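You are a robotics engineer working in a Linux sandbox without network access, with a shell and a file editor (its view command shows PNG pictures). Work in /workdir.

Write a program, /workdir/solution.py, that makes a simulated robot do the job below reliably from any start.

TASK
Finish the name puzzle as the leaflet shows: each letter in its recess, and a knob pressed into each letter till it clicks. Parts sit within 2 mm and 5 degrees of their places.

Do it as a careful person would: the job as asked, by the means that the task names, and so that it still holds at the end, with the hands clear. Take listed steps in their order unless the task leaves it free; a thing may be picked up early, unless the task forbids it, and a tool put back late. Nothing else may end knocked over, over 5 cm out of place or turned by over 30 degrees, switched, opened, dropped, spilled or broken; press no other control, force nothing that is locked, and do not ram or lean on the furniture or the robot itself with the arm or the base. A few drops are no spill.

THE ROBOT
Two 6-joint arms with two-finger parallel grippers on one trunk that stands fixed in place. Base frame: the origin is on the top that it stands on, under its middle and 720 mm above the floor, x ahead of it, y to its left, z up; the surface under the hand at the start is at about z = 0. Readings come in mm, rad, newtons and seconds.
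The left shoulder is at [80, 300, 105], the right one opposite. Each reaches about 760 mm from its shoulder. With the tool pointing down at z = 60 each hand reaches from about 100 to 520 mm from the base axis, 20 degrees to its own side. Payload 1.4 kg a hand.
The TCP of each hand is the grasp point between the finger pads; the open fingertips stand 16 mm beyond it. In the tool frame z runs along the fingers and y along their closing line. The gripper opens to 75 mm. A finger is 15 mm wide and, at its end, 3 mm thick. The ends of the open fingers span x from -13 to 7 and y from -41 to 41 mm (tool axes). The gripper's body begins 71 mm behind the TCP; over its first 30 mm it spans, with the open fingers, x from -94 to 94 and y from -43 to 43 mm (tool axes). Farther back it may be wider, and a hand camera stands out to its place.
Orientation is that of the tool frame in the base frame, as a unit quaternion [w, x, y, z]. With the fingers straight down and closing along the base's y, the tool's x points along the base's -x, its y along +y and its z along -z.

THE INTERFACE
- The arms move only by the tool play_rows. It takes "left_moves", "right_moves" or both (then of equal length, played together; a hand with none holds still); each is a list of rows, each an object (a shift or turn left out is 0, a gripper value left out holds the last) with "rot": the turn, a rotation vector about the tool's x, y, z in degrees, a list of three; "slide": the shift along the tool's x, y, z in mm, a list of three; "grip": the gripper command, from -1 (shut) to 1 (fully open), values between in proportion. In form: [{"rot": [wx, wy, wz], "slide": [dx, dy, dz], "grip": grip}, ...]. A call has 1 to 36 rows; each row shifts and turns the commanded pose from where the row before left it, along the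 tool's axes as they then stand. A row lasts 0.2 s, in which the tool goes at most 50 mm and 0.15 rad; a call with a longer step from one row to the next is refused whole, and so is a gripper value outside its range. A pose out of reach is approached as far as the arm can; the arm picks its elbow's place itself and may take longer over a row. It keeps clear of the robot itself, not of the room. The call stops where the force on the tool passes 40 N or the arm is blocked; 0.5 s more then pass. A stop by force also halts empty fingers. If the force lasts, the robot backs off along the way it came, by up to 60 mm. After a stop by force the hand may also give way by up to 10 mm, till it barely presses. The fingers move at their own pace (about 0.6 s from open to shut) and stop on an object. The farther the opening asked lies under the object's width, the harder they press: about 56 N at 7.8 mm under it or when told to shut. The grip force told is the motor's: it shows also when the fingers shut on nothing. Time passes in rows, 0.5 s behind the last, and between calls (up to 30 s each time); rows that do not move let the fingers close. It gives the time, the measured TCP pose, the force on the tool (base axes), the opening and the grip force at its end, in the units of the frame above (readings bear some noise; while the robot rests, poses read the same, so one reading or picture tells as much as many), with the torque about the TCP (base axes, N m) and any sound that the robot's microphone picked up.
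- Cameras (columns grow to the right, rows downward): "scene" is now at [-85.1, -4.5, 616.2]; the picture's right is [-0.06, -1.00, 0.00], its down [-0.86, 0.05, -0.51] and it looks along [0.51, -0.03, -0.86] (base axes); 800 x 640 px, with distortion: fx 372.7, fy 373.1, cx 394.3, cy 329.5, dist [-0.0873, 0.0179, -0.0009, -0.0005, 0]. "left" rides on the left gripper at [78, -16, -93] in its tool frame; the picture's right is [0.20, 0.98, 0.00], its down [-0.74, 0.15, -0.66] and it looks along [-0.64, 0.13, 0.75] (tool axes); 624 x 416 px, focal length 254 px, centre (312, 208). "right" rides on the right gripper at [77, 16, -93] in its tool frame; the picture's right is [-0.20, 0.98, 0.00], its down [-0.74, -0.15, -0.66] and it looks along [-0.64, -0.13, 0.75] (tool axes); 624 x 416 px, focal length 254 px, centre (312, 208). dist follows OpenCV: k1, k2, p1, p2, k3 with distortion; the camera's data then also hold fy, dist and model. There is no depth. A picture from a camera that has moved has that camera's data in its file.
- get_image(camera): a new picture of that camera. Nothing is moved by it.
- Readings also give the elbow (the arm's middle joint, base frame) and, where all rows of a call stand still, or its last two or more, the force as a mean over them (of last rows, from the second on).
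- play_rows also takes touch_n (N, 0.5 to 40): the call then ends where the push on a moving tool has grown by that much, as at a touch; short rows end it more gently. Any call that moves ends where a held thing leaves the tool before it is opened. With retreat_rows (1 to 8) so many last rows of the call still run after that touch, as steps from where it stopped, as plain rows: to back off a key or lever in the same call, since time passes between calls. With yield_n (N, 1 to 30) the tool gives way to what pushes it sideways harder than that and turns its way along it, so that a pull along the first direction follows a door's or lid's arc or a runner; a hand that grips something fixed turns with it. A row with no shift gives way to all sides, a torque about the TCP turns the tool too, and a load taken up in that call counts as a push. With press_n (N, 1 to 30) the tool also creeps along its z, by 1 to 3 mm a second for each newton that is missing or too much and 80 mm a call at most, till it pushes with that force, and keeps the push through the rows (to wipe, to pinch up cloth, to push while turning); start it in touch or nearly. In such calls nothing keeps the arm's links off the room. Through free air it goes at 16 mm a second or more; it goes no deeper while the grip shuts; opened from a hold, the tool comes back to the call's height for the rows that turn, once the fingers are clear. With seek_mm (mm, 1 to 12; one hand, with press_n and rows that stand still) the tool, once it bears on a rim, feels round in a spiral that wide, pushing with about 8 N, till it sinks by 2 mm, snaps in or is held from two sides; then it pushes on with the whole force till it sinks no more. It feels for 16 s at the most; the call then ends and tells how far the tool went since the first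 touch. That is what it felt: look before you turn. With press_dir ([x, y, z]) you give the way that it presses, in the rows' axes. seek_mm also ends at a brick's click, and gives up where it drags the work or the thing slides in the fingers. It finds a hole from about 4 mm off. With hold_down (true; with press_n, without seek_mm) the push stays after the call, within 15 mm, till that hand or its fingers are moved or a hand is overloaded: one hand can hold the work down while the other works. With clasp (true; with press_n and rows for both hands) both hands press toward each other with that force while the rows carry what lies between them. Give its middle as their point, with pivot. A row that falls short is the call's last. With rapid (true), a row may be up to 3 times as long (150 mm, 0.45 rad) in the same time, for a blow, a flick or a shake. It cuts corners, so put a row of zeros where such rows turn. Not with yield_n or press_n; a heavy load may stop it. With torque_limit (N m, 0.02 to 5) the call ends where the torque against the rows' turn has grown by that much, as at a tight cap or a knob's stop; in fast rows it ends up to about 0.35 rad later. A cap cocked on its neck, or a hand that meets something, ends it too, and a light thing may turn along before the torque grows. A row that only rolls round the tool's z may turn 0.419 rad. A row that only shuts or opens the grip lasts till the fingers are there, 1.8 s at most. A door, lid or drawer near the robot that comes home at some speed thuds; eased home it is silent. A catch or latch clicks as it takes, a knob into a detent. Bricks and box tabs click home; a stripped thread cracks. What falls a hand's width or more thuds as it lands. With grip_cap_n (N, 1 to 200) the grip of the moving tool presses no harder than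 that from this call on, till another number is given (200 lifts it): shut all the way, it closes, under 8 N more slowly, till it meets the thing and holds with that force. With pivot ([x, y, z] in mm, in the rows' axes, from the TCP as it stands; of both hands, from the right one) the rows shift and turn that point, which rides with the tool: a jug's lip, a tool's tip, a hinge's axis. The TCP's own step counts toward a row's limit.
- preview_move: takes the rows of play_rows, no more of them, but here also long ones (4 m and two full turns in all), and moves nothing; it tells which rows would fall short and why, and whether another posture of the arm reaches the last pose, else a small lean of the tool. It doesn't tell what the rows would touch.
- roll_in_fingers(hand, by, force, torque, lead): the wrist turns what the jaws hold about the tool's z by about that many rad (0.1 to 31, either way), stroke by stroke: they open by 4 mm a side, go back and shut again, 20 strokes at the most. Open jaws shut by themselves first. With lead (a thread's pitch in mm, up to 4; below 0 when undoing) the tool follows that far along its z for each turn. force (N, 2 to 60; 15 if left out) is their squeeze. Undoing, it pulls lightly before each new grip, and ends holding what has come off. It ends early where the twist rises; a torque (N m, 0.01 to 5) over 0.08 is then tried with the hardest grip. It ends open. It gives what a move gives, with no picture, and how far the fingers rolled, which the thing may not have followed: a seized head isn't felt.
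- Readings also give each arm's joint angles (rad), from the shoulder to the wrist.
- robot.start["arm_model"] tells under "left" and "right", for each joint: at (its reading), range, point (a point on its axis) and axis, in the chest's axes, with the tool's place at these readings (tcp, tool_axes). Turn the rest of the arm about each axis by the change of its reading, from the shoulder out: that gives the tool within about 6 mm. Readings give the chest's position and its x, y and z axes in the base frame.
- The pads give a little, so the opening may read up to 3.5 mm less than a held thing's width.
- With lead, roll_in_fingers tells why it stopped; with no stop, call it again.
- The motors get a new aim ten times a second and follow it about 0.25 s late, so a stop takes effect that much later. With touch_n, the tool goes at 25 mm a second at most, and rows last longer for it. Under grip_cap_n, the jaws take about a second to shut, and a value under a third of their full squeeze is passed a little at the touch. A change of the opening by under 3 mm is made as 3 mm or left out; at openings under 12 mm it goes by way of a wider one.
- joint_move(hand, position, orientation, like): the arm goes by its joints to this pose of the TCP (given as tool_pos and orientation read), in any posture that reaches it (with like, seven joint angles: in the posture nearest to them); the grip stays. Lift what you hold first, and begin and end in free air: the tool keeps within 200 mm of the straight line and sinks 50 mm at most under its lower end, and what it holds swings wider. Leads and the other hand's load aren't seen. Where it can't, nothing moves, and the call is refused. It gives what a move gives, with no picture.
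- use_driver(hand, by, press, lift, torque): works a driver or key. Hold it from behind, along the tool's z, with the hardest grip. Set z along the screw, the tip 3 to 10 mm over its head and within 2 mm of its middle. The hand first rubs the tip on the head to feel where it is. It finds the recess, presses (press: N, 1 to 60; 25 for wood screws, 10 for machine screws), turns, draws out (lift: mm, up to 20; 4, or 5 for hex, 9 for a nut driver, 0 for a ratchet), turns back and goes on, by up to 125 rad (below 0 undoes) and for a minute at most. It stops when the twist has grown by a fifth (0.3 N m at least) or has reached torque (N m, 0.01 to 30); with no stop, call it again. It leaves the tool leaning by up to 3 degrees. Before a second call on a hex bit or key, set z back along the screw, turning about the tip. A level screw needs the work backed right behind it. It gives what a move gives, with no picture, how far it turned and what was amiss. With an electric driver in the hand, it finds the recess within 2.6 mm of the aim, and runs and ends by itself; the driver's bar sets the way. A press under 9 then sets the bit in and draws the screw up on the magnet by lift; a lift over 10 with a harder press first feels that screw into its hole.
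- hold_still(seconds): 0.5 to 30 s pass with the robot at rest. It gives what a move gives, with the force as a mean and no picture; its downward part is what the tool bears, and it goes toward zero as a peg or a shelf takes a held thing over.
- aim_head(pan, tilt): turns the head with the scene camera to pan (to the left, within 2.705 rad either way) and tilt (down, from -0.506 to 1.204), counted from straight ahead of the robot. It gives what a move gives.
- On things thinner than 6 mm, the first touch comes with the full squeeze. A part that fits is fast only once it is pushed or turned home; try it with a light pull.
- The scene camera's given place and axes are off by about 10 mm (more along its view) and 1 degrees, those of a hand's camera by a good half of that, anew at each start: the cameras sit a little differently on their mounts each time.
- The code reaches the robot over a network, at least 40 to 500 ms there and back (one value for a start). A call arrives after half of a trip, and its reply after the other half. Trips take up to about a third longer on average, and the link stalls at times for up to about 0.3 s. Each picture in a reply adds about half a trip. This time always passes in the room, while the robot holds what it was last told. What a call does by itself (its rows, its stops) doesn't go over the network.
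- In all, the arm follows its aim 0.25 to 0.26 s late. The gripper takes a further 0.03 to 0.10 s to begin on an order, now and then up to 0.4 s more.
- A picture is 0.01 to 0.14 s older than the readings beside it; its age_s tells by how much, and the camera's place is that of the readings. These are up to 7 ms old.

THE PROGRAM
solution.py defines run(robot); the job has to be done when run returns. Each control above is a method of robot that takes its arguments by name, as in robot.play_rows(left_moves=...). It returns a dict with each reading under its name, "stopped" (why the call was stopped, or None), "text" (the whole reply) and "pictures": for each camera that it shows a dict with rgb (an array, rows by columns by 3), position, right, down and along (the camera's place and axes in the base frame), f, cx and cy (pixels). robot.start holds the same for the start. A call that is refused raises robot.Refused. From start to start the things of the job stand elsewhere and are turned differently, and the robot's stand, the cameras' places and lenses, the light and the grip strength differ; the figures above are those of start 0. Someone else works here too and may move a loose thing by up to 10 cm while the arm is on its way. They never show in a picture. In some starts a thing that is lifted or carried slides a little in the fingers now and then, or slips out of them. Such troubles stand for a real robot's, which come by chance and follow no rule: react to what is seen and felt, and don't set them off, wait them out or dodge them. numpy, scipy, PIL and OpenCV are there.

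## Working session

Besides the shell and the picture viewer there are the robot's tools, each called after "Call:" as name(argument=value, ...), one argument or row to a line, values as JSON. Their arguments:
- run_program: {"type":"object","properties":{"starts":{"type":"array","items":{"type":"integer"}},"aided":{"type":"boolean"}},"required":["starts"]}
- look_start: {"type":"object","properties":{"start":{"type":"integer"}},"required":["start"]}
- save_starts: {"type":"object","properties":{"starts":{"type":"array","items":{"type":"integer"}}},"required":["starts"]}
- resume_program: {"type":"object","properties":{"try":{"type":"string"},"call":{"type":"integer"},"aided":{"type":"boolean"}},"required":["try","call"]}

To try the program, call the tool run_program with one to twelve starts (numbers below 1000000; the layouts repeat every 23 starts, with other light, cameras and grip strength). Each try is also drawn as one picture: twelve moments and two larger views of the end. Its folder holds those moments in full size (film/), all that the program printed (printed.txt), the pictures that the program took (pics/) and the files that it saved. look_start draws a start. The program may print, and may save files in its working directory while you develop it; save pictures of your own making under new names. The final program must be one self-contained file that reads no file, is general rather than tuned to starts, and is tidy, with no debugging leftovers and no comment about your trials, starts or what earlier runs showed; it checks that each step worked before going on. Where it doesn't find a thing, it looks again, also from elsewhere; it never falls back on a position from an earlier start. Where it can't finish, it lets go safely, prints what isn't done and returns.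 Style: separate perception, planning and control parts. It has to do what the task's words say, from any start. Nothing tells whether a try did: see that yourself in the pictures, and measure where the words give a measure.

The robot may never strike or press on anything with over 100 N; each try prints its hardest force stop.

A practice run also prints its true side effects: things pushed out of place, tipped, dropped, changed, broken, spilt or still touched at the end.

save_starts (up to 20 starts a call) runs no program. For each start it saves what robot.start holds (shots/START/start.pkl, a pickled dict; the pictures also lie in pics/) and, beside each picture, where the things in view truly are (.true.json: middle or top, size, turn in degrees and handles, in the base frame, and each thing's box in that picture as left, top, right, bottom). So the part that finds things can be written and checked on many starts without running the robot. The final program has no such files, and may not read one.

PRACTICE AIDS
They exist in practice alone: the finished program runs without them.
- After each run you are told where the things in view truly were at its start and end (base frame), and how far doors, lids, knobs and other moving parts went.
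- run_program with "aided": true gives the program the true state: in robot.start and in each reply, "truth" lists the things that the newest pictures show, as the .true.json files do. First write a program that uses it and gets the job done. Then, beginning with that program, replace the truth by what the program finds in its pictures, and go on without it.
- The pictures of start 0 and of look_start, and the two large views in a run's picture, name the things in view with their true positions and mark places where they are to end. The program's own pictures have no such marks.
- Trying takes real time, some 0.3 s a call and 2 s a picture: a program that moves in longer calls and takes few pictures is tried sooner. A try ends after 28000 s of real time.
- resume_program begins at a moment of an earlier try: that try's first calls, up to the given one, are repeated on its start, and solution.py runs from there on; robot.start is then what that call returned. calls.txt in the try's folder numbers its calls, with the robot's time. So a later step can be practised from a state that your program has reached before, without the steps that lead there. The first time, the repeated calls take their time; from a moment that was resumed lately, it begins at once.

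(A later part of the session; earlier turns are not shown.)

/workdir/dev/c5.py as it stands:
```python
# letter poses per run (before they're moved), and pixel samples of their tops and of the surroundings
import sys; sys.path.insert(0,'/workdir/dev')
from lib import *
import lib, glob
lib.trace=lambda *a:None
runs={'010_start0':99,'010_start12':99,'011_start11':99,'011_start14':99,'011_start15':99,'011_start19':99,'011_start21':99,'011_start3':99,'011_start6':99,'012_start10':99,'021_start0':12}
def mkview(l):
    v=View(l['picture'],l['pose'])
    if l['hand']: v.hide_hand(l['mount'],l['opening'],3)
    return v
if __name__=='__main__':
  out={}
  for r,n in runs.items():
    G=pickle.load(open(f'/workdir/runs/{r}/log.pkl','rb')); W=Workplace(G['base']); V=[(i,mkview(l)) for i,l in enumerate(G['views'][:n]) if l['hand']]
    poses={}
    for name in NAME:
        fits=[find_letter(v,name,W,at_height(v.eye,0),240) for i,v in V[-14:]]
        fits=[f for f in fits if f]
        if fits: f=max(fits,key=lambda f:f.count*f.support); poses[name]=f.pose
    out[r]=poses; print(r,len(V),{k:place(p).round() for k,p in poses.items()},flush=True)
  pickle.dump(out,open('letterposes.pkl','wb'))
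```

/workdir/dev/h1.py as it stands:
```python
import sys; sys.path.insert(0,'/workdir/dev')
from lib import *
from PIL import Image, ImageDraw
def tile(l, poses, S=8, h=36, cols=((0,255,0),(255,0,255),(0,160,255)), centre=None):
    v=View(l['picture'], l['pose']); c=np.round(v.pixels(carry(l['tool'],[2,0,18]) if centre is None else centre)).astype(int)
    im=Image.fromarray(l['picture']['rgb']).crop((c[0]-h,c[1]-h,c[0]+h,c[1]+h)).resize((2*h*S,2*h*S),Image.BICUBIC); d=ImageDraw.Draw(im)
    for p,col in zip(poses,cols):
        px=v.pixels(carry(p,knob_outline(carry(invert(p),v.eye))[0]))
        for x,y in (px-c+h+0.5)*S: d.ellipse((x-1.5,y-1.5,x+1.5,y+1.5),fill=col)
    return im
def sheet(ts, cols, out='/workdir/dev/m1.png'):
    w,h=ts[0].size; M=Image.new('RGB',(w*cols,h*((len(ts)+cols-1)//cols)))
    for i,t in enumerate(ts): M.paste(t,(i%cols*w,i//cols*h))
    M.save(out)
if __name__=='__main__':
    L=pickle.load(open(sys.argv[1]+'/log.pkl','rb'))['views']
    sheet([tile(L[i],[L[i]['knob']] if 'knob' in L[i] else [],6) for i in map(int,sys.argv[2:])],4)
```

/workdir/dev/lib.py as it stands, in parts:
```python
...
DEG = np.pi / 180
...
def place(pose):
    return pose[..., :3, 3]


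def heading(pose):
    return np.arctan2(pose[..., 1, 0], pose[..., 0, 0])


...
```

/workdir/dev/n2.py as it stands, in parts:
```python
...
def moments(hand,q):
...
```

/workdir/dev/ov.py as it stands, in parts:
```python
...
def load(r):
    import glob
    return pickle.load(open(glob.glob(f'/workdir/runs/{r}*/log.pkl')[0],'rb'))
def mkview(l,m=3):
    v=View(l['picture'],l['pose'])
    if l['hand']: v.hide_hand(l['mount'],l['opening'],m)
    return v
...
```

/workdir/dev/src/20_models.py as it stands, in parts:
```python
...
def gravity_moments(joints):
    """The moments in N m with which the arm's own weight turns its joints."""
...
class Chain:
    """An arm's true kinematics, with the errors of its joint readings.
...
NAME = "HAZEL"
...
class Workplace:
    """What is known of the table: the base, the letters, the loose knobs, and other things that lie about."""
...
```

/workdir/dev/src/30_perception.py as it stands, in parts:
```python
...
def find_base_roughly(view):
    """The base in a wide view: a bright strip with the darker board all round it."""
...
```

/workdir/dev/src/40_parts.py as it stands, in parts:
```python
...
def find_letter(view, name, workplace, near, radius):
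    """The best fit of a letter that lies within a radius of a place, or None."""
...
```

```bash
cd /workdir/dev; sed -n 1,270p src/80_job.py
```

```text
# ======================================================================================
# The job: looking about
# ======================================================================================


class Scout:
    """Moves the cameras about, and keeps what is known of the work place up to date."""

    def __init__(self, body):
        self.body = body
        self.knobs_on_base = False  # whether a knob may have come to lie on the base
        self.eyes = []  # where the cameras have looked from

    @property
    def workplace(self):
        return self.body.workplace

    def get_bearings(self):
        """Find the base, calibrate both arms on it, and look for the parts."""
        for arm in self.body.arms:
            arm.travel([arm.joints, parking_joints(arm.hand)])
        overview, rough = self.find_base()
        self.body.workplace = Workplace(rough)
        self.workplace.clutter = find_clutter(overview, self.workplace)
        calibration = Calibration([arm.chain for arm in self.body.arms], rough)
        for arm in self.body.nearest_arms(place(rough)):
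            self.calibrate(arm, calibration)
        overview.move_to(scene_correction(overview, self.workplace.base, rough) @ overview.pose)
        self.note_letters(overview, place(rough), 540)
        self.search(self.body.nearest_arms(place(rough))[1].tool[:3, 3], 60)

    def find_base(self):
        """A wide view with the base near its middle, and the base's rough pose."""
        aims = [0.1, -0.3, 0.5, 0.3, -0.1]
        for _ in range(len(aims)):
            pan = aims.pop(0)
            overview = self.body.overview(pan)
            base = find_base_roughly(overview)
            if base is not None:
                aims.insert(0, np.arctan2(base[1, 3], base[0, 3] + 100))
                if abs(aims[0] - pan) < 0.2:
                    return overview, base
        raise Setback("the puzzle's base is not to be seen")

    def calibrate(self, arm, calibration):
        """Look at the base from several postures, to learn the camera's mount and the joints' errors."""
        shots, sightings = [], []
        for _ in range(3):
            for joints in calibration_views(arm, self.body.obstacles(), 7):
                try:
                    self.body.go(arm, joints, margin=28)
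                    shots.append((arm.picture(), arm.readings, arm.trend, arm.tool))
                except Setback as setback:
                    print(f"A view is left out: {setback}.")
            mount = find_mount([shot[0] for shot in shots], arm.stated_mount, arm.opening) if shots else None
            sightings = [] if mount is None else [self.sight_base(arm, mount, *shot) for shot in shots]
            sightings = [sighting for sighting in sightings if sighting]
            if len(sightings) >= 5:
                break
        require(len(sightings) >= 2, f"the {arm.hand} arm could not be calibrated")
        arm.camera_on_tool = mount
        arm.lens.hide_hand(mount, FULL_OPENING, 6)
        for sighting in sightings:
            calibration.add(arm.chain, *sighting)
        calibration.solve()
        self.workplace.base = calibration.base
        trace("calibrated", arm.hand, len(sightings), place(self.workplace.base), heading(self.workplace.base) / DEG, np.std(calibration.residuals(calibration.scaled)[75:]))  #DEV

    def sight_base(self, arm, mount, picture, readings, trend, tool):
        """What a picture of the base tells the calibration; or None."""
        view = View(picture, tool @ mount)
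        view.hide_hand(mount, arm.opening)
        fit = find_base(view, self.workplace.base)
        trace("   base", fit.support, fit.count, D(invert(self.workplace.base) @ fit.pose))  #DEV
        if fit.support < 0.7 or fit.count < 50:
            return None
        tool_on_base = invert(fit.pose) @ tool
        return readings, trend, tool_on_base, trust_moved(fit.information, tool_on_base)

    def note_letters(self, view, near, radius):
        for letter in self.workplace.letters.values():
            fit = None if letter.seated else find_letter(view, letter.name, self.workplace, near, radius)
            if fit and (fit.support * fit.count > letter.clarity or fit.support > 0.8 and length(place(fit.pose) - letter.middle) > 25):
                letter.pose, letter.clarity = fit.pose, fit.support * fit.count
                trace("   letter", letter.name, place(fit.pose), heading(fit.pose) / DEG, fit.pose[2, :2] / DEG, fit.support, fit.count)  #DEV

    def note_knobs(self, view, near, radius):
        for knob in find_knobs(view, self.workplace, near, radius, self.knobs_on_base):
            known = [other for other in self.workplace.knobs if length(other.middle - knob.middle) < 18]
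            if all(knob.clarity > other.clarity for other in known):
                self.workplace.knobs = [other for other in self.workplace.knobs if other not in known] + [knob]
            trace("   knob", knob.clarity, knob.middle, knob.pose[:3, 2], len(known)); LOG[-1].setdefault("knobs", []).append(knob.pose)  #DEV

    def look(self, arm):
        view = arm.look()
        view.hide_knobs(self.workplace)
        self.eyes.append(view.eye)
        return view

    def look_from(self, arm, joints):
        arm.grip(FULL_OPENING)
        self.body.go(arm, joints, margin=20)
        return self.look(arm)

    def search(self, near, margin):
        """Look over the board and a margin round it, from a place on, till all the parts are known."""
        if self.workplace.is_all_known():
            return
        views = survey_views(self.body.arms, survey_cells(self.workplace, margin), self.body.obstacles())
        arm = None
        while views and not self.workplace.is_all_known():
            nearest = np.argmin([length(middle - near) + 250 * (other is not arm) for other, _, middle in views])
            arm, joints, near = views.pop(nearest)
            try:
                view = self.look_from(arm, joints)
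            except Setback as setback:
                print(f"A view is left out: {setback}.")
                continue
            self.note_letters(view, at_height(view.eye, 0), 270)
            self.note_knobs(view, at_height(view.eye, 0), 270)
        trace("searched", len(views), [letter.name for letter in self.workplace.letters.values() if letter.pose is not None], [(round(float(k.clarity), 2), k.middle.round()) for k in self.workplace.knobs])  #DEV

    def look_at(self, part):
        viewpoint = close_view(self.body.nearest_arms(part.middle), part, self.body.obstacles(), self.eyes[-2:])
        if viewpoint is None:
            self.workplace.forget(part)
            raise Setback(f"no camera gets near the {part.name}")
        return self.look_from(*viewpoint)

    def inspect_letter(self, letter):
        """Find out from near by where a letter is now, and whether that is its recess."""
        if letter.pose is None:
            self.search(place(self.workplace.base), 140)
            require(letter.pose is not None, f"the {letter.name} is not to be found")
        before = replace(letter)
        at_recess = length(before.middle - place(seat_pose(self.workplace.base, letter.name))) < 15
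        for attempt in range(2):
            view = self.look_at(before if letter.pose is None else letter)
            if at_recess and self.confirm_seat(view, letter):
                return
            self.workplace.forget(letter)
            self.note_letters(view, before.middle, 150)
            self.note_knobs(view, before.middle, 90)
            if letter.pose is not None and (attempt or not at_recess and length(letter.middle - before.middle) < 40):
                return
        self.search(before.middle, 60)
        raise Setback(f"the {letter.name} is no longer where it was")

    def confirm_seat(self, view, letter):
        letter.seated = seat_misfit(view, letter.name, self.workplace) < 3.0
        if letter.seated:
            letter.pose = seat_pose(self.workplace.base, letter.name)
        return letter.seated

    def inspect_knob(self, knob):
        """The knob as it is now seen from near by."""
        for _ in range(2):
            view = self.look_at(knob)
            self.workplace.forget(knob)
            self.note_knobs(view, knob.middle, 150)
            found = [other for other in self.workplace.knobs if length(other.middle - knob.middle) < 30]
            if found:
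                return min(found, key=lambda other: length(other.middle - knob.middle))
            if self.workplace.is_all_known():
                break
        self.search(knob.middle, 60)
        raise Setback("a knob is no longer where it was")

    def review(self):
        """Look over the seated letters once more; those that aren't seen in place count as loose again."""
        doubtful = [letter for letter in self.workplace.letters.values() if letter.seated]
        while doubtful:
            view = self.look_at(doubtful[0])
            self.confirm_seat(view, doubtful[0])
            doubtful = [letter for letter in doubtful[1:] if seat_misfit(view, letter.name, self.workplace) > 2]


# ======================================================================================
# The job: handling the parts
# ======================================================================================


class Job:
    """Works through the leaflet's steps; each is checked, and begun anew after a setback."""
    TRIES = 10

    def __init__(self, robot):
        self.body = Body(robot)
        self.scout = Scout(self.body)
        self.tries = Counter()
        self.setbacks = 0

    @property
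    def workplace(self):
        return self.body.workplace

    def run(self):
        try:
            self.scout.get_bearings()
            checkpoint(self)  #DEV
            self.work()
        except Setback as setback:
            print(f"The work can't go on: {setback}.")
        self.stand_back()

    def work(self):
        for _ in range(2):
            while steps := self.open_steps():
                self.try_step(*steps[0])
                checkpoint(self)  #DEV
            self.scout.review()
            if not self.open_steps():
                break

    def open_steps(self):
        """The steps that can still be tried, in the leaflet's order."""
        letters = self.workplace.letters.values()
        steps = [(self.do_letter, letter) for letter in letters if not letter.seated]
        steps += [(self.press_knob if letter.has_knob else self.do_knob, letter)
                  for letter in letters if letter.seated and not letter.clicked]
        return [step for step in steps if self.tries[step[0].__name__, step[1].name] < self.TRIES]

    def try_step(self, step, letter):
        self.tries[step.__name__, letter.name] += 1
        trace("=====", step.__name__, letter.name, max(arm.reply["time_s"] for arm in self.body.arms))  #DEV
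        try:
            step(letter)
            self.setbacks = 0
        except Setback as setback:
            print(f"Setback at the {letter.name}: {setback}.")
            trace("SETBACK", setback)  #DEV
            self.setbacks += 1
            self.free_hands()

    def free_hands(self):
        """After a setback: lay down what a hand still holds, and get the fingers clear."""
        for arm in self.body.arms:
            try:
                if arm.part is not None:
                    arm.grip(0, FIRM_GRIP)
                if arm.part is not None and arm.opening > 6:
                    arm.rise(np.clip(75 - arm.tool[2, 3], 0, LOW_HOVER))
                    self.lay_down(arm, plan_laying(arm, self.body.obstacles()))
            except Setback as setback:
                print(f"Setback while laying a part down: {setback}.")
            try:
                if arm.part is not None:
                    self.note_fall(arm)
                    arm.let_go(5)
                if arm.tool[2, 3] < 65:
                    arm.rise(LOW_HOVER)
            except Setback as setback:
                print(f"Setback while freeing the {arm.hand} hand: {setback}.")

    def note_fall(self, arm):
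        """A part that has left the fingers is taken to lie under them, till it is seen again."""
        part = arm.part
        part.pose, part.clarity = arm.tool @ arm.held, min(part.clarity, 0.6)
        part.pose = raised(part.pose, self.workplace.floor(part.middle) + HEAD_RADIUS - part.middle[2])
        self.scout.knobs_on_base |= part.name == "knob" and self.workplace.floor(part.middle, 25) > BOARD_TOP

    def stand_back(self):
        """Take the hands clear, and tell what is not done."""
        if self.workplace is None:
            print("Not done: the whole puzzle.")
            return
        self.free_hands()
        for arm in self.body.arms:
            try:
                self.body.park(arm)
```

```bash
cd /workdir/dev; sed -n 271,545p src/80_job.py; cat src/95_dev.py
```

```text
            except Setback as setback:
                print(f"The {arm.hand} arm stays where it is: {setback}.")
        letters = self.workplace.letters.values()
        undone = [f"the {letter.name} is not in its recess" for letter in letters if not letter.seated]
        undone += [f"no knob has clicked into the {letter.name}" for letter in letters if not letter.clicked]
        print(f"Not done: {'; '.join(undone)}." if undone else "The puzzle is finished.")

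    # ---- what is done with letters and knobs alike

    def choose(self, moves):
        """The best move; after setbacks, chance has a say, so that other ways get tried."""
        return min(moves, key=lambda move: move.cost + RANDOM.uniform(0, 1.5 * self.setbacks))

    def shut_on(self, arm, part, width):
        """Shut the fingers on a part that lies between them."""
        arm.grip(0, FIRM_GRIP)
        trace("   grip", arm.opening, width)  #DEV
        if not -5 < arm.opening - width < 4:
            arm.let_go(6)
            raise Setback(f"the fingers did not get hold of the {part.name}")
        arm.part, arm.held = part, invert(arm.tool) @ part.pose

    def check_hold(self, arm):
        """See how a part sits in the fingers now; the view is given back for further use."""
        require(arm.opening > 6, f"the {arm.part.name} has slipped out")
        if isinstance(arm.part, Knob):
            view = arm.look(margin=1)
            held = find_held_knob(view, arm.tool, arm.held)
        else:
            view = arm.look()
            held = find_held_letter(view, arm.part.name, arm.tool, arm.held)
        require(held is not None, f"the {arm.part.name} is not seen well in the fingers")
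        arm.held, arm.part.pose = held, arm.tool @ held
        if arm.part.name == "knob": trace("   held knob", place(held), swing_of(held) / DEG, held[1, 2] / DEG, arm.opening); LOG[-1]["knobs"] = [arm.part.pose]  #DEV
        else: LOG[-1]["letter"] = (arm.part.name, arm.part.pose)  #DEV
        view.hide_part(arm.part)
        view.hide_knobs(self.workplace)
        return view

    def aim(self, arm, goal, find_mouth, rim):
        """The tool pose that has the held part's foot in the mouth of a hole, as a new view shows both.

        A view tells badly how far off the foot is.  The tool's pose at a touch on the hole's rim tells that.
        """
        view = self.check_hold(arm)
        mouth, foot = find_mouth(view), carry(arm.held, arm.part.foot)
        if isinstance(arm.part, Letter):
            goal = mouth @ invert(arm.held)
            require(self.body.obstacles().room_of_arm(arm.chain, arm.chain.joints_for(goal), arm.opening) > 3,
                    f"the {arm.part.name} has slid too far in the fingers")
        else:
            require((goal @ arm.held)[2, 2] < -np.cos(9 * DEG), "the knob has swung in the fingers")
        seen = carry(arm.tool, foot)
        if rim is not None:
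            seen = view.on_plane(view.pixels(seen), mouth[2, 3] + seen[2] - carry(rim, foot)[2])
        trace("   aim", seen - place(mouth), "depth", seen[2] - carry(arm.tool, foot)[2])  #DEV
        return shift(place(mouth) - carry(goal @ invert(arm.tool), seen)) @ goal

    def work_in(self, arm, goal, find_mouth, depth, lookout, offset=None):
        """Lower the held part from over a hole to some depth in it, with a last look from a small height.

        With an offset, the part first feels for the rim there.  Where it stays on the rim, it is lifted and aimed anew.
        """
        goal, rim, left = self.aim(arm, goal, find_mouth, None), None, 0.0
        for attempt in range(8):
            foot = carry(arm.held, arm.part.foot)
            arm.slide(raised(goal, left + lookout + 4))
            if rim is None and offset is not None:
                left = arm.lower(raised(goal @ shift(offset), -depth), foot, 1.2, 2.5, depth) - depth
            else:
                arm.lower(raised(goal, left + lookout), foot, 1.0, 2.0)
                goal = self.aim(arm, goal, find_mouth, rim)
                scatter = at_height(RANDOM.normal(0, 0.5, 2), 0) * (attempt > 2)
                left = arm.lower(shift(scatter - depth * Z) @ goal, foot, 0.5, 2.0, depth) - depth
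                if left < -2.7:
                    trace("   in", left, attempt)  #DEV
                    return
            trace("   left", left)  #DEV
            require(left < 6, f"something lies in the way of the {arm.part.name}")
            if rim is None or left > 0:
                rim = arm.tool
            else:
                left = 0.0
        raise Setback(f"the {arm.part.name} does not go in")

    def lay_down(self, arm, tool):
        """Lay a held part on the board, and let it go there."""
        require(tool is not None, f"there is no free spot for the {arm.part.name}")
        self.body.hover(arm, tool, HOVER)
        arm.slide(raised(tool, 12))
        left = arm.lower(raised(tool, -4), place(arm.held), 2.5, 3.0, 4)
        trace("   laid", left - 4, place(tool))  #DEV
        require(left < 10, f"something lies where the {arm.part.name} was to go")
        arm.part.pose = arm.tool @ arm.held
        arm.let_go(4)
        arm.rise(HOVER)

    def push_aside(self, part, pick_cost):
        """Push a part with the shut fingers to where it can be taken."""
        plan = plan_push(part, self.body.arms, self.body.obstacles(part), pick_cost)
        require(plan, f"the {part.name} can neither be taken nor pushed")
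        arm, start, end = plan
        trace("   push", arm.hand, carry(start, FINGER_END * Z), carry(end, FINGER_END * Z), start[:3, 2])  #DEV
        arm.grip(0, FIRM_GRIP)
        self.body.hover(arm, start, LOW_HOVER)
        require(arm.lower(start, FINGER_END * Z, 2.0, 3.0) < 4, "something is in the way of the fingers")
        way = place(end) - place(start)
        arm.guide([*between(start, end, np.linspace(0, 1, int(length(way) / 4) + 2)), end], FINGER_END * Z)
        part.pose = shift(way - 7 * unit(way)) @ part.pose
        arm.slide(shift(-3 * unit(way)) @ arm.tool)
        arm.rise(LOW_HOVER)

    # ---- letters

    def do_letter(self, letter):
        self.scout.inspect_letter(letter)
        if letter.seated:
            return
        moves = plan_letter(letter, self.body.arms, self.body.obstacles(letter))
        if not moves:
            self.push_aside(letter, letter_pick_cost)
            return
        move = self.choose(moves)
        trace("   move", move.arm.hand, move.final, move.cost, move.grasp.width, move.grasp.gap, np.arcsin(move.grasp.tool[2, 0]) / DEG)  #DEV
        self.take_letter(move.arm, letter, move.grasp)
        if move.final:
            self.seat_letter(move.arm, letter, move.goal)
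        else:
            self.lay_down(move.arm, move.goal @ invert(move.arm.held))

    def take_letter(self, arm, letter, grasp):
        arm.grip(grasp.width + 2 * grasp.gap)
        self.body.hover(arm, letter.pose @ grasp.tool, HOVER)
        fit = fit_letter(arm.look(), letter.name, letter.pose, (8, 5, 3, 2, 2), trust((4, 4, 1.5), (0.02, 0.02, 0.05)))
        trace("   hover", D(invert(letter.pose) @ fit.pose), fit.support, fit.count); LOG[-1]["letter"] = (letter.name, fit.pose)  #DEV
        require(fit.support > 0.5 and fit.count >= 25, f"the {letter.name} is not seen under the hand")
        letter.pose = fit.pose
        goal = letter.pose @ grasp.tool
        arm.slide(raised(goal, 13))
        require(arm.lower(goal, FINGER_END * Z, 1.2, 3.0) < 3.5, "something is in the way of the fingers")
        offset = place(invert(arm.tool) @ goal) * [1, 0, 1]
        self.shut_on(arm, letter, grasp.width)
        arm.held = shift(offset) @ invert(grasp.tool)
        arm.rise(HOVER)
        self.check_hold(arm)

    def seat_letter(self, arm, letter, seat):
        flip = invert(seat_pose(self.workplace.base, letter.name)) @ seat

        def find_mouth(view):
            return raised(find_seat(view, letter.name, self.workplace, True) @ flip, RECESS_DEPTH)
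        self.body.hover(arm, seat @ invert(arm.held), HOVER + 10)
        self.work_in(arm, None, find_mouth, RECESS_DEPTH, 3.0, offset=[1.5, 2.5, 0])
        letter.pose = seat
        arm.let_go(3)
        arm.rise(HOVER)
        require(self.scout.confirm_seat(self.scout.look(arm), letter), f"the {letter.name} is not seen lying in its recess")

    # ---- knobs

    def do_knob(self, letter):
        if not self.workplace.knobs:
            self.scout.knobs_on_base |= self.setbacks > 1
            self.scout.search(letter.middle, 140)
            require(self.workplace.knobs, "no further knob is to be found")
        knob = self.scout.inspect_knob(min(self.workplace.knobs, key=lambda knob: self.trouble_with(knob, letter)))
        moves = plan_knob(knob, letter.mouth, self.body.arms, self.body.obstacles(knob), 8)
        if not moves or (self.setbacks % 3 == 2 and min(move.cost for move in moves) > 6):
            self.push_aside(knob, knob_pick_cost)
            return
        move = self.choose(moves)
        trace("   move", move.arm.hand, move.final, move.cost, move.grasp.gap, swing_of(invert(move.grasp.tool)) / DEG, (knob.pose @ move.grasp.tool)[2, :2] / DEG, place(invert(move.grasp.tool)))  #DEV
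        self.take_knob(move.arm, knob, move.grasp)
        if move.final:
            self.swing_knob(move.arm)
            self.insert_knob(move.arm, letter)
        else:
            self.lay_down(move.arm, plan_laying(move.arm, self.body.obstacles()))

    def trouble_with(self, knob, letter):
        """How awkward a knob is for a letter; those behind the base go first, while no knobs stand in the way."""
        moves = plan_knob(knob, letter.mouth, self.body.arms, self.body.obstacles(knob), 1)
        u, v, _ = carry(invert(self.workplace.base), knob.middle)
        return (min([move.cost for move in moves], default=16) + 60 * max(0.55 - knob.clarity, 0)
                - 12 * (abs(u) < 200 and v > 0) + RANDOM.uniform(0, 2 * self.setbacks))

    def take_knob(self, arm, knob, grasp):
        opening = grasp.width + 2 * grasp.gap
        arm.grip(opening)
        self.body.hover(arm, knob.pose @ grasp.tool, LOW_HOVER + 2.5)
        view = arm.look(margin=1)
        seen = find_knob_again(view, knob.pose)
        trace("   hover", seen is not None and D(invert(knob.pose) @ seen)); LOG[-1]["knobs"] = [knob.pose if seen is None else seen]  #DEV
        require(seen is not None, "the knob is not seen under the hand")
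        knob.pose = seen
        goal = knob.pose @ grasp.tool
        tips = carry(goal, fingertips(opening))
        beyond = 5.0 * ((tips[:, 2] - self.workplace.floor(tips, 1.5)).min() < 1.5)
        left = arm.lower(raised(goal, -beyond), FINGER_END * Z, 1.2, 3.0, beyond + 8) - beyond
        trace("   touch", left, beyond)  #DEV
        require(left < 5, "something is in the way of the fingers")
        if beyond:  # the fingers have felt the floor, and with it how far off the knob is
            sight = view.eye - place(knob.pose)
            knob.pose = shift(sight / sight[2] * left) @ knob.pose
        self.shut_on(arm, knob, grasp.width)
        arm.held = shift(place(arm.held) * [1, 0, 1]) @ turn(Y, swing_of(arm.held))
        trace("   expected", place(arm.held), swing_of(arm.held) / DEG)  #DEV
        arm.rise(LOW_HOVER + 2.5)
        self.check_hold(arm)

    def swing_knob(self, arm):
        """Swing the held knob into line with the fingers."""
        for _ in range(5):
            if is_in_line(arm.held):
                return
            _, face, lean = plan_pivot(arm, arm.held, self.body.obstacles())
            require(face is not None, "there is no place to swing the knob")
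            trace("   pivot", place(invert(self.workplace.base) @ face), lean / DEG)  #DEV
            back = -face[:3, 0]
            self.body.hover(arm, shift(5 * back) @ pivot_path(face, arm.held, lean, np.zeros(1))[0], 14)
            self.check_hold(arm)
            path = pivot_path(face, arm.held, lean, np.linspace(0, 1, 11))
            run_up = shift(np.outer([5, 2], back)) @ path[0]
            arm.lower(run_up[0], carry(arm.held, KNOB_TIP * Z), 1.5, 4.0)
            arm.grip(0, LIGHT_GRIP)
            arm.guide([*run_up, *path, path[-1], path[-1]], place(arm.held))
            arm.grip(0, FIRM_GRIP)
            arm.held = shift(place(arm.held)) @ turn(Y, GOOD_SWING)
            arm.slide(shift(5 * back) @ arm.tool)
            arm.rise(HOVER)
            self.check_hold(arm)
        require(is_in_line(arm.held), "the knob does not swing into line")

    def insert_knob(self, arm, letter):
        def find_mouth(view):
            fit = fit_letter(view, letter.name, letter.pose, (6, 4, 3, 2, 2), trust((2, 2, 0.7), (0.005, 0.005, 0.03)))
            trace("   letter", D(invert(letter.pose) @ fit.pose), fit.support, fit.count); LOG[-1]["letter"] = (letter.name, fit.pose)  #DEV
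            letter.seated = fit.support > 0.5 and fit.count >= 20
            require(letter.seated, f"the {letter.name} is not seen under the knob")
            return replace(letter, pose=fit.pose).mouth
        cost, goal = plan_insertion(arm, arm.held, letter.mouth, self.body.obstacles())
        require(np.isfinite(cost), "the knob can't be brought to its hole as it is held")
        self.body.hover(arm, goal, HOVER)
        snaps = arm.snaps
        self.work_in(arm, goal, find_mouth, PEG_LENGTH - 3, 12.0)
        if arm.snaps == snaps:
            gone = arm.press(carry(arm.held, Knob.foot), 9)
            require(gone < 9 or arm.snaps > snaps, "the knob gives way in the fingers")
        self.workplace.forget(arm.part)
        letter.has_knob, letter.clicked = True, arm.snaps > snaps
        arm.let_go(6)
        arm.rise(HOVER)

    def press_knob(self, letter):
        """Press home, with the shut fingers, a knob that was left in its hole without a click."""
        plans = [(*plan_insertion(arm, AT_FINGERTIPS, letter.mouth, self.body.obstacles(letter)), arm) for arm in self.body.arms]
        cost, goal, arm = min(plans, key=lambda plan: plan[0] + RANDOM.uniform(0, 2 * self.setbacks))
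        require(np.isfinite(cost), "the knob can't be reached")
        arm.grip(0, FIRM_GRIP)
        self.body.hover(arm, goal, LOW_HOVER)
        snaps = arm.snaps
        letter.has_knob = arm.lower(raised(goal, -6), FINGER_END * Z, 1.0, 2.5, 8) > 2
        self.scout.knobs_on_base |= not letter.has_knob
        require(letter.has_knob, "no knob stands in the hole")
        arm.press(FINGER_END * Z, 7)
        letter.clicked = arm.snaps > snaps
        arm.rise(HOVER)
        require(letter.clicked, "the knob does not click")


def run(robot):
    job = Job(Counted(robot))  #DEV
    try: return job.run()  #DEV
    finally: trace_save(base=job.workplace and job.workplace.base)  #DEV
    Job(robot).run()
import pickle, time, zlib  #DEV
np.set_printoptions(precision=2, suppress=True, linewidth=200)  #DEV
LOG = []  #DEV
PLAYS = []  #DEV
NOTES = []  #DEV
def trace(*a): NOTES.append(f"[{len(LOG)}] " + " ".join(f"{x:.2f}" if isinstance(x, float) else str(x) for x in a)); open("trace.txt", "a").write(NOTES[-1] + "\n")  #DEV
def trace_view(arm, picture, view): LOG.append(dict(hand=arm and arm.hand, picture=picture, pose=view.pose, opening=arm and arm.opening, mount=arm and arm.camera_on_tool, tool=arm and arm.tool, time=arm and arm.reply["time_s"]))  #DEV
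def trace_save(**k): pickle.dump(dict(views=LOG, plays=PLAYS, **k), open("log.pkl", "wb"))  #DEV
def trace_play(a, n): PLAYS.append(dict(hand=a.hand, n=n, cmd=a.command, q=a.readings, tool=a.tool, f=a.reply[a.hand + "_contact_force"], t=a.reply[a.hand + "_wrist_torque"], time=a.reply["time_s"], note=len(NOTES)))  #DEV
def D(p): return untwist(p) * [1, 1, 1, 57.3, 57.3, 57.3]  #DEV
class Counted:  #DEV
    def __init__(s, robot, n=0): s.r, s.n, s.start, s.Refused = robot, n, robot.start, robot.Refused  #DEV
    def __getattr__(s, k):  #DEV
        def call(**a):  #DEV
            s.n += 1  #DEV
            return getattr(s.r, k)(**a)  #DEV
        return call  #DEV
def _module():  #DEV
    import sys, types  #DEV
    for n in (__name__, "<run_path>"): m = sys.modules.setdefault(n, types.ModuleType(n)); m.__dict__.update(globals())  #DEV
def checkpoint(job):  #DEV
    _module(); r = job.body.robot; p = pickle.Pickler(open(f"ck{r.n}.pkl", "wb")); p.persistent_id = lambda o: "robot" if o is r else None; p.dump(job); trace("checkpoint", r.n)  #DEV
def restore(robot, path):  #DEV
    _module(); r = Counted(robot, int(path.split("ck")[-1][:-4])); u = pickle.Unpickler(open(path, "rb")); u.persistent_load = lambda _: r; return u.load()  #DEV
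```

```bash
cd /workdir/dev; cat c10.py; echo ------; cat c11.py; echo -----; cat c14.py; echo ----; cat ov.py; echo ---; cat n2.py | head -50; ls /workdir/runs | tail -12
```

```text
# detection of letters in all views: hits, misses, false ones
from ov import *
from c5 import runs
P=pickle.load(open('letterposes.pkl','rb')); R=dict(runs); R['021_start0']=57
part=int(sys.argv[1]); ts=[]; hit=miss=false=0; sup=[]
for r,n in list(R.items())[part::2]:
    G=load(r); W=Workplace(G['base'])
    for i,l in enumerate(G['views'][:n]):
        if not l['hand'] or (i<len(G['views'][:n])-13 and r!='021_start0'): continue
        v=mkview(l)
        for name,pose in P[r].items():
            if r=='021_start0' and i>11 and name!='L': continue
            pts=carry(pose,Letter(name).shell); vis=v.sees(pts).mean()*(carry(invert(v.pose),pts)[:,2].min()>20); d=length((v.eye-place(pose))[:2])
            f=find_letter(v,name,W,at_height(v.eye,0),270)
            ok=f and length(place(f.pose)-place(pose))<16
            if ok:
                da=(heading(f.pose)-heading(pose)+np.pi/2*(1 if name in 'HZ' else 2))%(np.pi*(1 if name in 'HZ' else 2))-np.pi/2*(1 if name in 'HZ' else 2)
                hit+=1; sup.append(f.support)
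                if abs(da)>0.12: print('turned',r,i,name,da/DEG,f.support,f.count)
            elif f: false+=1; print('false',r,i,name,place(f.pose),place(pose),round(f.support,2),f.count); ts.append(draw(v,place(f.pose),50,2.4,f'false {r} {i} {name}',edges=False))
            elif vis>0.9 and d<230: miss+=1; print('miss',r,i,name,round(d)); ts.append(draw(v,place(pose),50,2.4,f'miss {r} {i} {name}',edges=False))
print(hit,miss,false,np.percentile(sup,[5,25,50]))
pickle.dump(ts,open(f'ts{part}.pkl','wb'))
------
from ov import *
lib.trace=lambda *a:print(*[f'{x:.2f}' if isinstance(x,float) else x for x in a]) if 'recess' in a[0] else None
G=load('021')
for i,name,k in [(17,'H',0),(23,'A',1),(29,'H',2),(29,'A',2),(34,'Z',2),(40,'E',3),(65,'E',4),(66,'E',4),(71,'E',4),(71,'Z',4),(72,'E',4),(73,'A',4),(73,'Z',4),(65,'L',4),(66,'L',4),(71,'L',4),(72,'L',4),(73,'L',4)]+[(116,n,4) for n in 'HAZE']:
    l=G['views'][i]; v=mkview(l); W=Workplace(G['base'])
    for n in NAME[:k]: W.letters[n].seated=True; W.letters[n].pose=seat_pose(W.base,n); W.letters[n].has_knob=i>100
    v.hide_knobs(W); print(i,end=' '); seat_misfit(v,name,W)
-----
from ov import *
import glob
ts=[]
for f in sorted(glob.glob('/workdir/runs/01[0126]*/log.pkl')):
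    G=pickle.load(open(f,'rb')); l=[l for l in G['views'] if not l['hand']][-1]; v=mkview(l)
    W=Workplace(find_base_roughly(v)); im=Image.fromarray(l['picture']['rgb']); d=ImageDraw.Draw(im)
    for o in find_clutter(v,W): d.polygon([tuple(p) for p in v.pixels(at_height(o,30))],outline=(0,0,255),width=3)
    d.text((5,205),f[14:26],fill=(0,0,255)); ts.append(im.crop((0,200,800,640)).resize((480,264)))
sheet(ts,3)
----
import sys; sys.path.insert(0,'/workdir/dev')
from lib import *
import lib
lib.trace=lambda *a:None
from PIL import Image, ImageDraw
from h1 import sheet
def load(r):
    import glob
    return pickle.load(open(glob.glob(f'/workdir/runs/{r}*/log.pkl')[0],'rb'))
def mkview(l,m=3):
    v=View(l['picture'],l['pose'])
    if l['hand']: v.hide_hand(l['mount'],l['opening'],m)
    return v
LAST={}
_fp=lib.fit_pose
def fp(view,pose,measure,reaches,prior,expected=None):
    f=_fp(view,pose,measure,reaches,prior,expected); LAST['e']=measure(f.pose,2); LAST['pose']=f.pose; return f
lib.fit_pose=fp
def draw(v,centre,h=70,S=3.4,text='',img=None,edges=True):
    c=np.round(v.pixels(centre)).astype(int)
    im=Image.fromarray(np.uint8(v.rgb if img is None else np.dstack([img*255]*3))).crop((c[0]-h,c[1]-h,c[0]+h,c[1]+h)).resize((int(2*h*S),)*2,Image.BICUBIC); d=ImageDraw.Draw(im)
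    if edges:
        e=LAST['e']; px=v.pixels(carry(LAST['pose'],e.points))
        for (x,y),f,o in zip((px-c+h+0.5)*S,e.found,e.offsets): d.ellipse((x-1.5,y-1.5,x+1.5,y+1.5),fill=(0,255,255) if not f else (0,255,0) if abs(o)<0.9 else (255,0,255))
    d.text((3,3),text,fill=(255,255,255),stroke_width=1,stroke_fill=(0,0,0))
    return im
---
from ov import *
Dt=pickle.load(open('sight.pkl','rb'))
def moments(hand,q):
    up,fo,wr,to=link_poses(hand,q)
    pts=[(1.47,carry(up,132*Z)),(0.98,carry(fo,np.array([122,0,50.]))),(0.87,carry(wr,np.array([0,0,40.]))),(0.8,carry(to,np.array([-35,0,-105.])))]
    org=[place(up),place(fo),carry(wr,WRIST_LINK*Z),place(wr),carry(to,-WRIST_TO_TCP)]
    ax=[up[...,:3,1],fo[...,:3,1],wr[...,:3,1],wr[...,:3,0],-to[...,:3,2]]
    out=[0*q[...,0]]
    for j,(o,a) in enumerate(zip(org,ax)):
        t=sum(np.cross(p-o,-9.81e-3*m*Z) for m,p in pts[[0,1,2,3,3][j]:])
        out.append((t*a).sum(-1))
    return np.stack(out,-1)
MID=moments('left',Chain.MIDDLE); print(MID)
def make(d,flexspread,usual_flex,use_touch=True,tol=0.6):
    S,T,base0=Dt[d]['S'],Dt[d]['T'],Dt[d]['base']
    chains={h:Chain(h) for h in HANDS}; wp=Workplace(base0)
    data={}
    for h in HANDS:
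        s=[x for x in S if x[0]==h]; t=[x for x in T if x[0]==h]
        W=np.array([np.linalg.cholesky(invert(2*invert(x[4]+trust(100,1))+invert(trust(0.45,0.0018)))).T for x in s])
        q=np.array([x[1] for x in s]); data[h]=(q,np.array([x[2] for x in s]),np.array([x[3] for x in s]),W,moments(h,q)-MID,t)
    SP=np.r_[Chain.SPREAD.ravel(),flexspread]
    def res(x,detail=False):
        base=base0@shift([15*x[-3],15*x[-2],0])@turn(Z,0.04*x[-1]); e=[x]; te=[]
        for h,own in zip(HANDS,x[:-3].reshape(2,-1)*SP):
            own=own.reshape(6,6); c=chains[h]; c.set_terms(Chain.USUAL+own[:5]); fl=usual_flex+own[5]
            q,tr,tob,W,M,t=data[h]
            m=c.tool(q+c.error(q,tr)+fl*M)
            e.append((W@untwist(invert(base@tob)@m)[...,None]).ravel())
            for _,q,tr,op,left,tool in t:
                tips=carry(c.tool(q+c.error(q,tr)+fl*(moments(h,q)-MID)),fingertips(op))
                te.append((tips[:,2]-wp.floor(tips,0)).min())
        if detail: return np.concatenate(e[1:]),np.array(te),(x[:-3].reshape(2,-1)*SP).reshape(2,6,6)
        return np.concatenate(e+[np.array(te)/tol*use_touch])
    r=least_squares(res,np.zeros(75),loss='soft_l1',f_scale=2.5,ftol=1e-4)
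    return r.cost,*res(r.x,True)
if __name__=='__main__':
  for name,fs,ut in (('no flex, no touch',np.zeros(6),False),('flex, no touch',np.array([0,3,3,10,10,10])*1e-3,False),('flex, touch',np.array([0,3,3,10,10,10])*1e-3,True)):
    print(name)
    for d in Dt:
        c,e,te,own=make(d,fs,np.zeros(6),ut)
        print(d[-11:],round(c,1),'rms',e.std().round(2),'touch',te.round(1),'\n     flex',own[0,5]*1e3,own[1,5]*1e3, 'foot z',own[:,3,2],'tool z',own[:,4,2])
014_start10
015_start10
016_start0
017_start0
018_start0
019_start0
020_start0
021_start0
022_start0
023_start1
023_start12
023_start6
```

```bash
cd /workdir/dev; (python c10.py 0 > o0.txt 2>&1 &  python c10.py 1 > o1.txt 2>&1; wait); cat o0.txt o1.txt; python c11.py; cat > n12.py <<'E'
from n2 import *
rng=np.random.default_rng(0)
for _ in range(6):
    q=Chain.MIDDLE+rng.normal(0,0.4,6)
    print(moments('left',q), gravity_moments(q))
E
python n12.py
```

```text
false 011_start11 13 L [392.94 184.42   7.42] [340.51 220.58   6.35] 0.98 91
false 011_start11 16 Z [256.06 216.74   7.42] [224.87 166.49   4.23] 1.0 115
false 011_start11 17 Z [254.2  217.17   8.8 ] [224.87 166.49   4.23] 1.0 115
turned 011_start15 27 A -101.38356619338249 0.569620253164557 45
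false 011_start21 15 A [158.45  10.82   5.39] [143.87  -6.25   2.58] 0.98 82
false 011_start21 16 A [157.58   7.68   5.42] [143.87  -6.25   2.58] 1.0 56
false 011_start21 24 A [153.33  13.58   3.2 ] [143.87  -6.25   2.58] 1.0 65
false 011_start6 14 H [ 159.2  -103.74    7.82] [ 152.4  -122.35    7.56] 0.98 103
103 0 7 [0.88 0.95 0.99]
false 011_start19 14 Z [139.45 109.23   0.5 ] [123.88 118.03   4.39] 0.95 76
miss 011_start19 21 A 138
miss 011_start19 23 H 142
false 012_start10 12 A [ 168.62 -135.31    8.6 ] [ 156.84 -120.29    2.69] 0.96 78
miss 012_start10 13 H 80
false 012_start10 13 A [ 171.13 -148.85    9.07] [ 156.84 -120.29    2.69] 1.0 76
miss 012_start10 14 H 160
false 012_start10 15 H [ 306.15 -257.53    7.1 ] [305.3  183.16  16.2 ] 1.0 119
false 012_start10 16 H [ 307.3  -255.37    6.78] [305.3  183.16  16.2 ] 0.92 132
false 012_start10 18 H [315.96 289.67   5.8 ] [305.3  183.16  16.2 ] 0.89 128
false 012_start10 19 H [313.64 217.83  10.26] [305.3  183.16  16.2 ] 0.77 100
false 012_start10 20 H [305.94 211.73   9.5 ] [305.3  183.16  16.2 ] 0.74 96
false 012_start10 24 A [ 151.91 -198.02    6.11] [ 156.84 -120.29    2.69] 0.98 52
69 4 9 [0.82 0.92 0.98]
17    recess H 0.91 103 [-0.44 -1.28  0.39  0.12  0.22 -0.23] 0.54 misfit 1.71
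23    recess A 0.89 89 [ 0.09 -0.11 -0.78 -0.53 -0.14 -0.12] -0.46 misfit 1.12
29    recess H 0.99 110 [ 0.35 -0.78  0.79 -0.32  0.47 -0.22] 1.13 misfit 0.96
29    recess A 0.92 81 [-0.14  0.4  -0.94 -0.33  0.12 -0.14] -0.72 misfit 1.05
34    recess Z 0.98 129 [ 1.12 -0.22  0.72 -0.   -0.1   0.05] 0.76 misfit 1.31
40    recess E 0.98 131 [ 0.37 -0.76  0.99 -0.58 -0.7   0.26] 1.53 misfit 1.24
65    recess E 0.94 105 [ 0.63 -0.87  0.7  -0.01 -0.12  0.41] 0.75 misfit 1.54
66    recess E 0.98 112 [ 0.84 -0.8   1.1  -0.18  0.16  0.6 ] 1.24 misfit 1.52
71    recess E 0.92 133 [-1.07  0.2  -1.05  0.2  -0.32  0.16] -0.84 misfit 1.81
71    recess Z 0.91 124 [ 1.36 -0.69  1.49 -0.07 -0.17  0.4 ] 1.58 misfit 1.58
72    recess E 0.98 112 [ 0.   -0.51  0.74 -0.19 -0.45  0.46] 1.00 misfit 1.10
73    recess A 0.88 87 [-0.69 -0.39 -1.01  0.17 -0.19 -0.07] -0.90 misfit 0.95
73    recess Z 0.99 124 [0.5  0.53 0.23 0.2  0.15 0.46] 0.38 misfit 1.28
65    recess L 0.93 91 [ 2.08  1.47  3.27  0.52 -2.21 -2.7 ] 3.90 misfit 5.32
66    recess L 0.98 63 [ 2.95  1.17  4.74 -0.94  0.36 -2.05] 5.32 misfit 7.69
71    recess L 0.97 99 [-0.13 -2.33  1.8  -5.46  0.43 -1.14] 4.53 misfit 3.97
72    recess L 1.00 64 [-0.26 -2.62  2.53 -5.9   1.29 -1.32] 5.76 misfit 3.83
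73    recess L 0.92 59 [-0.86 -2.03  2.8  -2.07  0.78 -1.61] 4.06 misfit 4.54
116    recess H 0.99 89 [ 0.74 -0.44  0.02 -1.38  0.63 -0.42] 0.94 misfit 1.52
116    recess A 0.92 59 [-1.3   0.12  0.68  0.69  0.46  0.14] 1.09 misfit 1.14
116    recess Z 1.00 79 [-0.77  0.36  0.6  -0.64  0.1   0.08] 0.95 misfit 1.12
116    recess E 0.92 49 [ 1.4  -0.78 -0.51 -0.75 -0.72 -0.62] 0.12 misfit 1.75
[ 0.    7.05  5.31 -0.01  0.    0.  ]
[ 0.    5.99  4.71 -0.34  0.11 -0.01] [-0.    6.08  4.79 -0.27  0.1  -0.  ]
[ 0.   10.53  5.74  0.52  0.11 -0.02] [-0.   10.63  5.82  0.59  0.11 -0.  ]
[-0.    6.9   5.92  1.03  0.06 -0.  ] [-0.    6.97  5.98  1.07  0.06 -0.  ]
[ 0.    8.69  3.61 -1.06  0.09 -0.  ] [-0.    8.75  3.65 -1.03  0.08 -0.  ]
[ 0.    8.2   6.14  0.78  0.07 -0.01] [-0.    8.28  6.21  0.84  0.07 -0.  ]
[-0.    6.3   5.28 -0.11 -0.03  0.01] [ 0.    6.38  5.36 -0.04 -0.04  0.  ]
```

```bash
cd /workdir/dev; sed -i "s#glob.glob('/workdir/runs/01\[0126\]\*/log.pkl')#glob.glob('/workdir/runs/01[0126]*/log.pkl')+glob.glob('/workdir/runs/023*/log.pkl')#" c14.py; python c14.py && cat > n13.py <<'E'
from ov import *
import glob
for f in sorted(glob.glob('/workdir/runs/01[0126]*/log.pkl')+glob.glob('/workdir/runs/023*/log.pkl')):
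    G=pickle.load(open(f,'rb')); l=[l for l in G['views'] if not l['hand']][-1]; v=mkview(l)
    W=Workplace(find_base_roughly(v)); out=[]
    for n in NAME:
        fit=find_letter(v,n,W,place(W.base),540)
        out.append(f"{n} {place(fit.pose)[:2].round()} {heading(fit.pose)/DEG:.0f} {fit.support:.2f} {fit.count}" if fit else f"{n} --")
    print(f[14:26],' | '.join(out))
E
python n13.py
```

```text
010_start0/l H [ 242. -336.] 73 0.87 125 | A [ 201. -242.] 5 0.93 97 | Z [209. 193.] 36 1.00 114 | E -- | L [337. 235.] 110 1.00 70
010_start12/ H [153.  97.] -117 1.00 84 | A [ 166. -115.] 72 0.82 62 | Z -- | E [144.   4.] -118 1.00 105 | L --
011_start11/ H [ 327. -348.] -120 0.99 92 | A [ 190. -242.] 73 0.98 98 | Z [211. 195.] -34 0.81 81 | E [ 152. -324.] 1 0.94 109 | L [362. 215.] 127 1.00 76
011_start14/ H [ 305. -171.] 115 0.90 129 | A [ 147. -134.] 158 0.95 80 | Z [144. 243.] 72 0.76 77 | E [ 225. -254.] 160 1.00 149 | L [337. 357.] -147 0.71 60
011_start15/ H -- | A [ 169. -240.] 54 0.99 75 | Z [283. 383.] 178 0.97 106 | E [ 331. -357.] 74 1.00 149 | L [317. 194.] 172 0.95 97
011_start19/ H -- | A [ 174. -299.] -167 1.00 73 | Z [138. 111.] -103 0.83 74 | E -- | L [374. 251.] 180 0.78 80
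011_start21/ H [348. -87.] -144 1.00 144 | A [157.  -4.] -54 1.00 61 | Z -- | E [ 335. -172.] 7 1.00 149 | L [360. 369.] 46 0.95 80
011_start3/l H [ 340. -114.] -52 0.92 132 | A [ 200. -241.] 131 0.97 88 | Z -- | E [ 195. -146.] -51 1.00 119 | L --
011_start6/l H [ 144. -104.] -128 0.99 95 | A [ 154. -229.] 101 1.00 104 | Z -- | E [ 341. -204.] 30 0.99 148 | L [330. 460.] 14 0.64 65
011_start9/l H [277. -84.] -31 1.00 119 | A [151.  -6.] -24 0.96 81 | Z -- | E [ 378. -236.] 142 1.00 94 | L [342. 400.] 170 0.99 101
012_start10/ H [ 313. -262.] -87 0.99 142 | A [ 165. -140.] -8 0.98 92 | Z -- | E [ 199. -277.] 30 1.00 115 | L [327. 258.] -172 0.93 95
016_start0/l H [ 243. -337.] 73 0.92 132 | A [ 201. -241.] 6 0.95 99 | Z [209. 193.] -144 1.00 114 | E -- | L [337. 235.] 110 1.00 70
023_start1/l H [ 333. -283.] 169 1.00 144 | A -- | Z [175. 270.] 37 1.00 104 | E [ 199. -372.] 47 1.00 125 | L [370. 205.] -93 0.91 93
023_start12/ H [154.  97.] -117 1.00 84 | A [ 166. -115.] 72 0.89 68 | Z -- | E [144.   4.] -118 0.99 104 | L --
023_start6/l H [ 144. -104.] -129 1.00 96 | A [ 154. -229.] 101 0.99 103 | Z -- | E [ 340. -204.] 30 1.00 149 | L [330. 460.] 14 0.67 68
```

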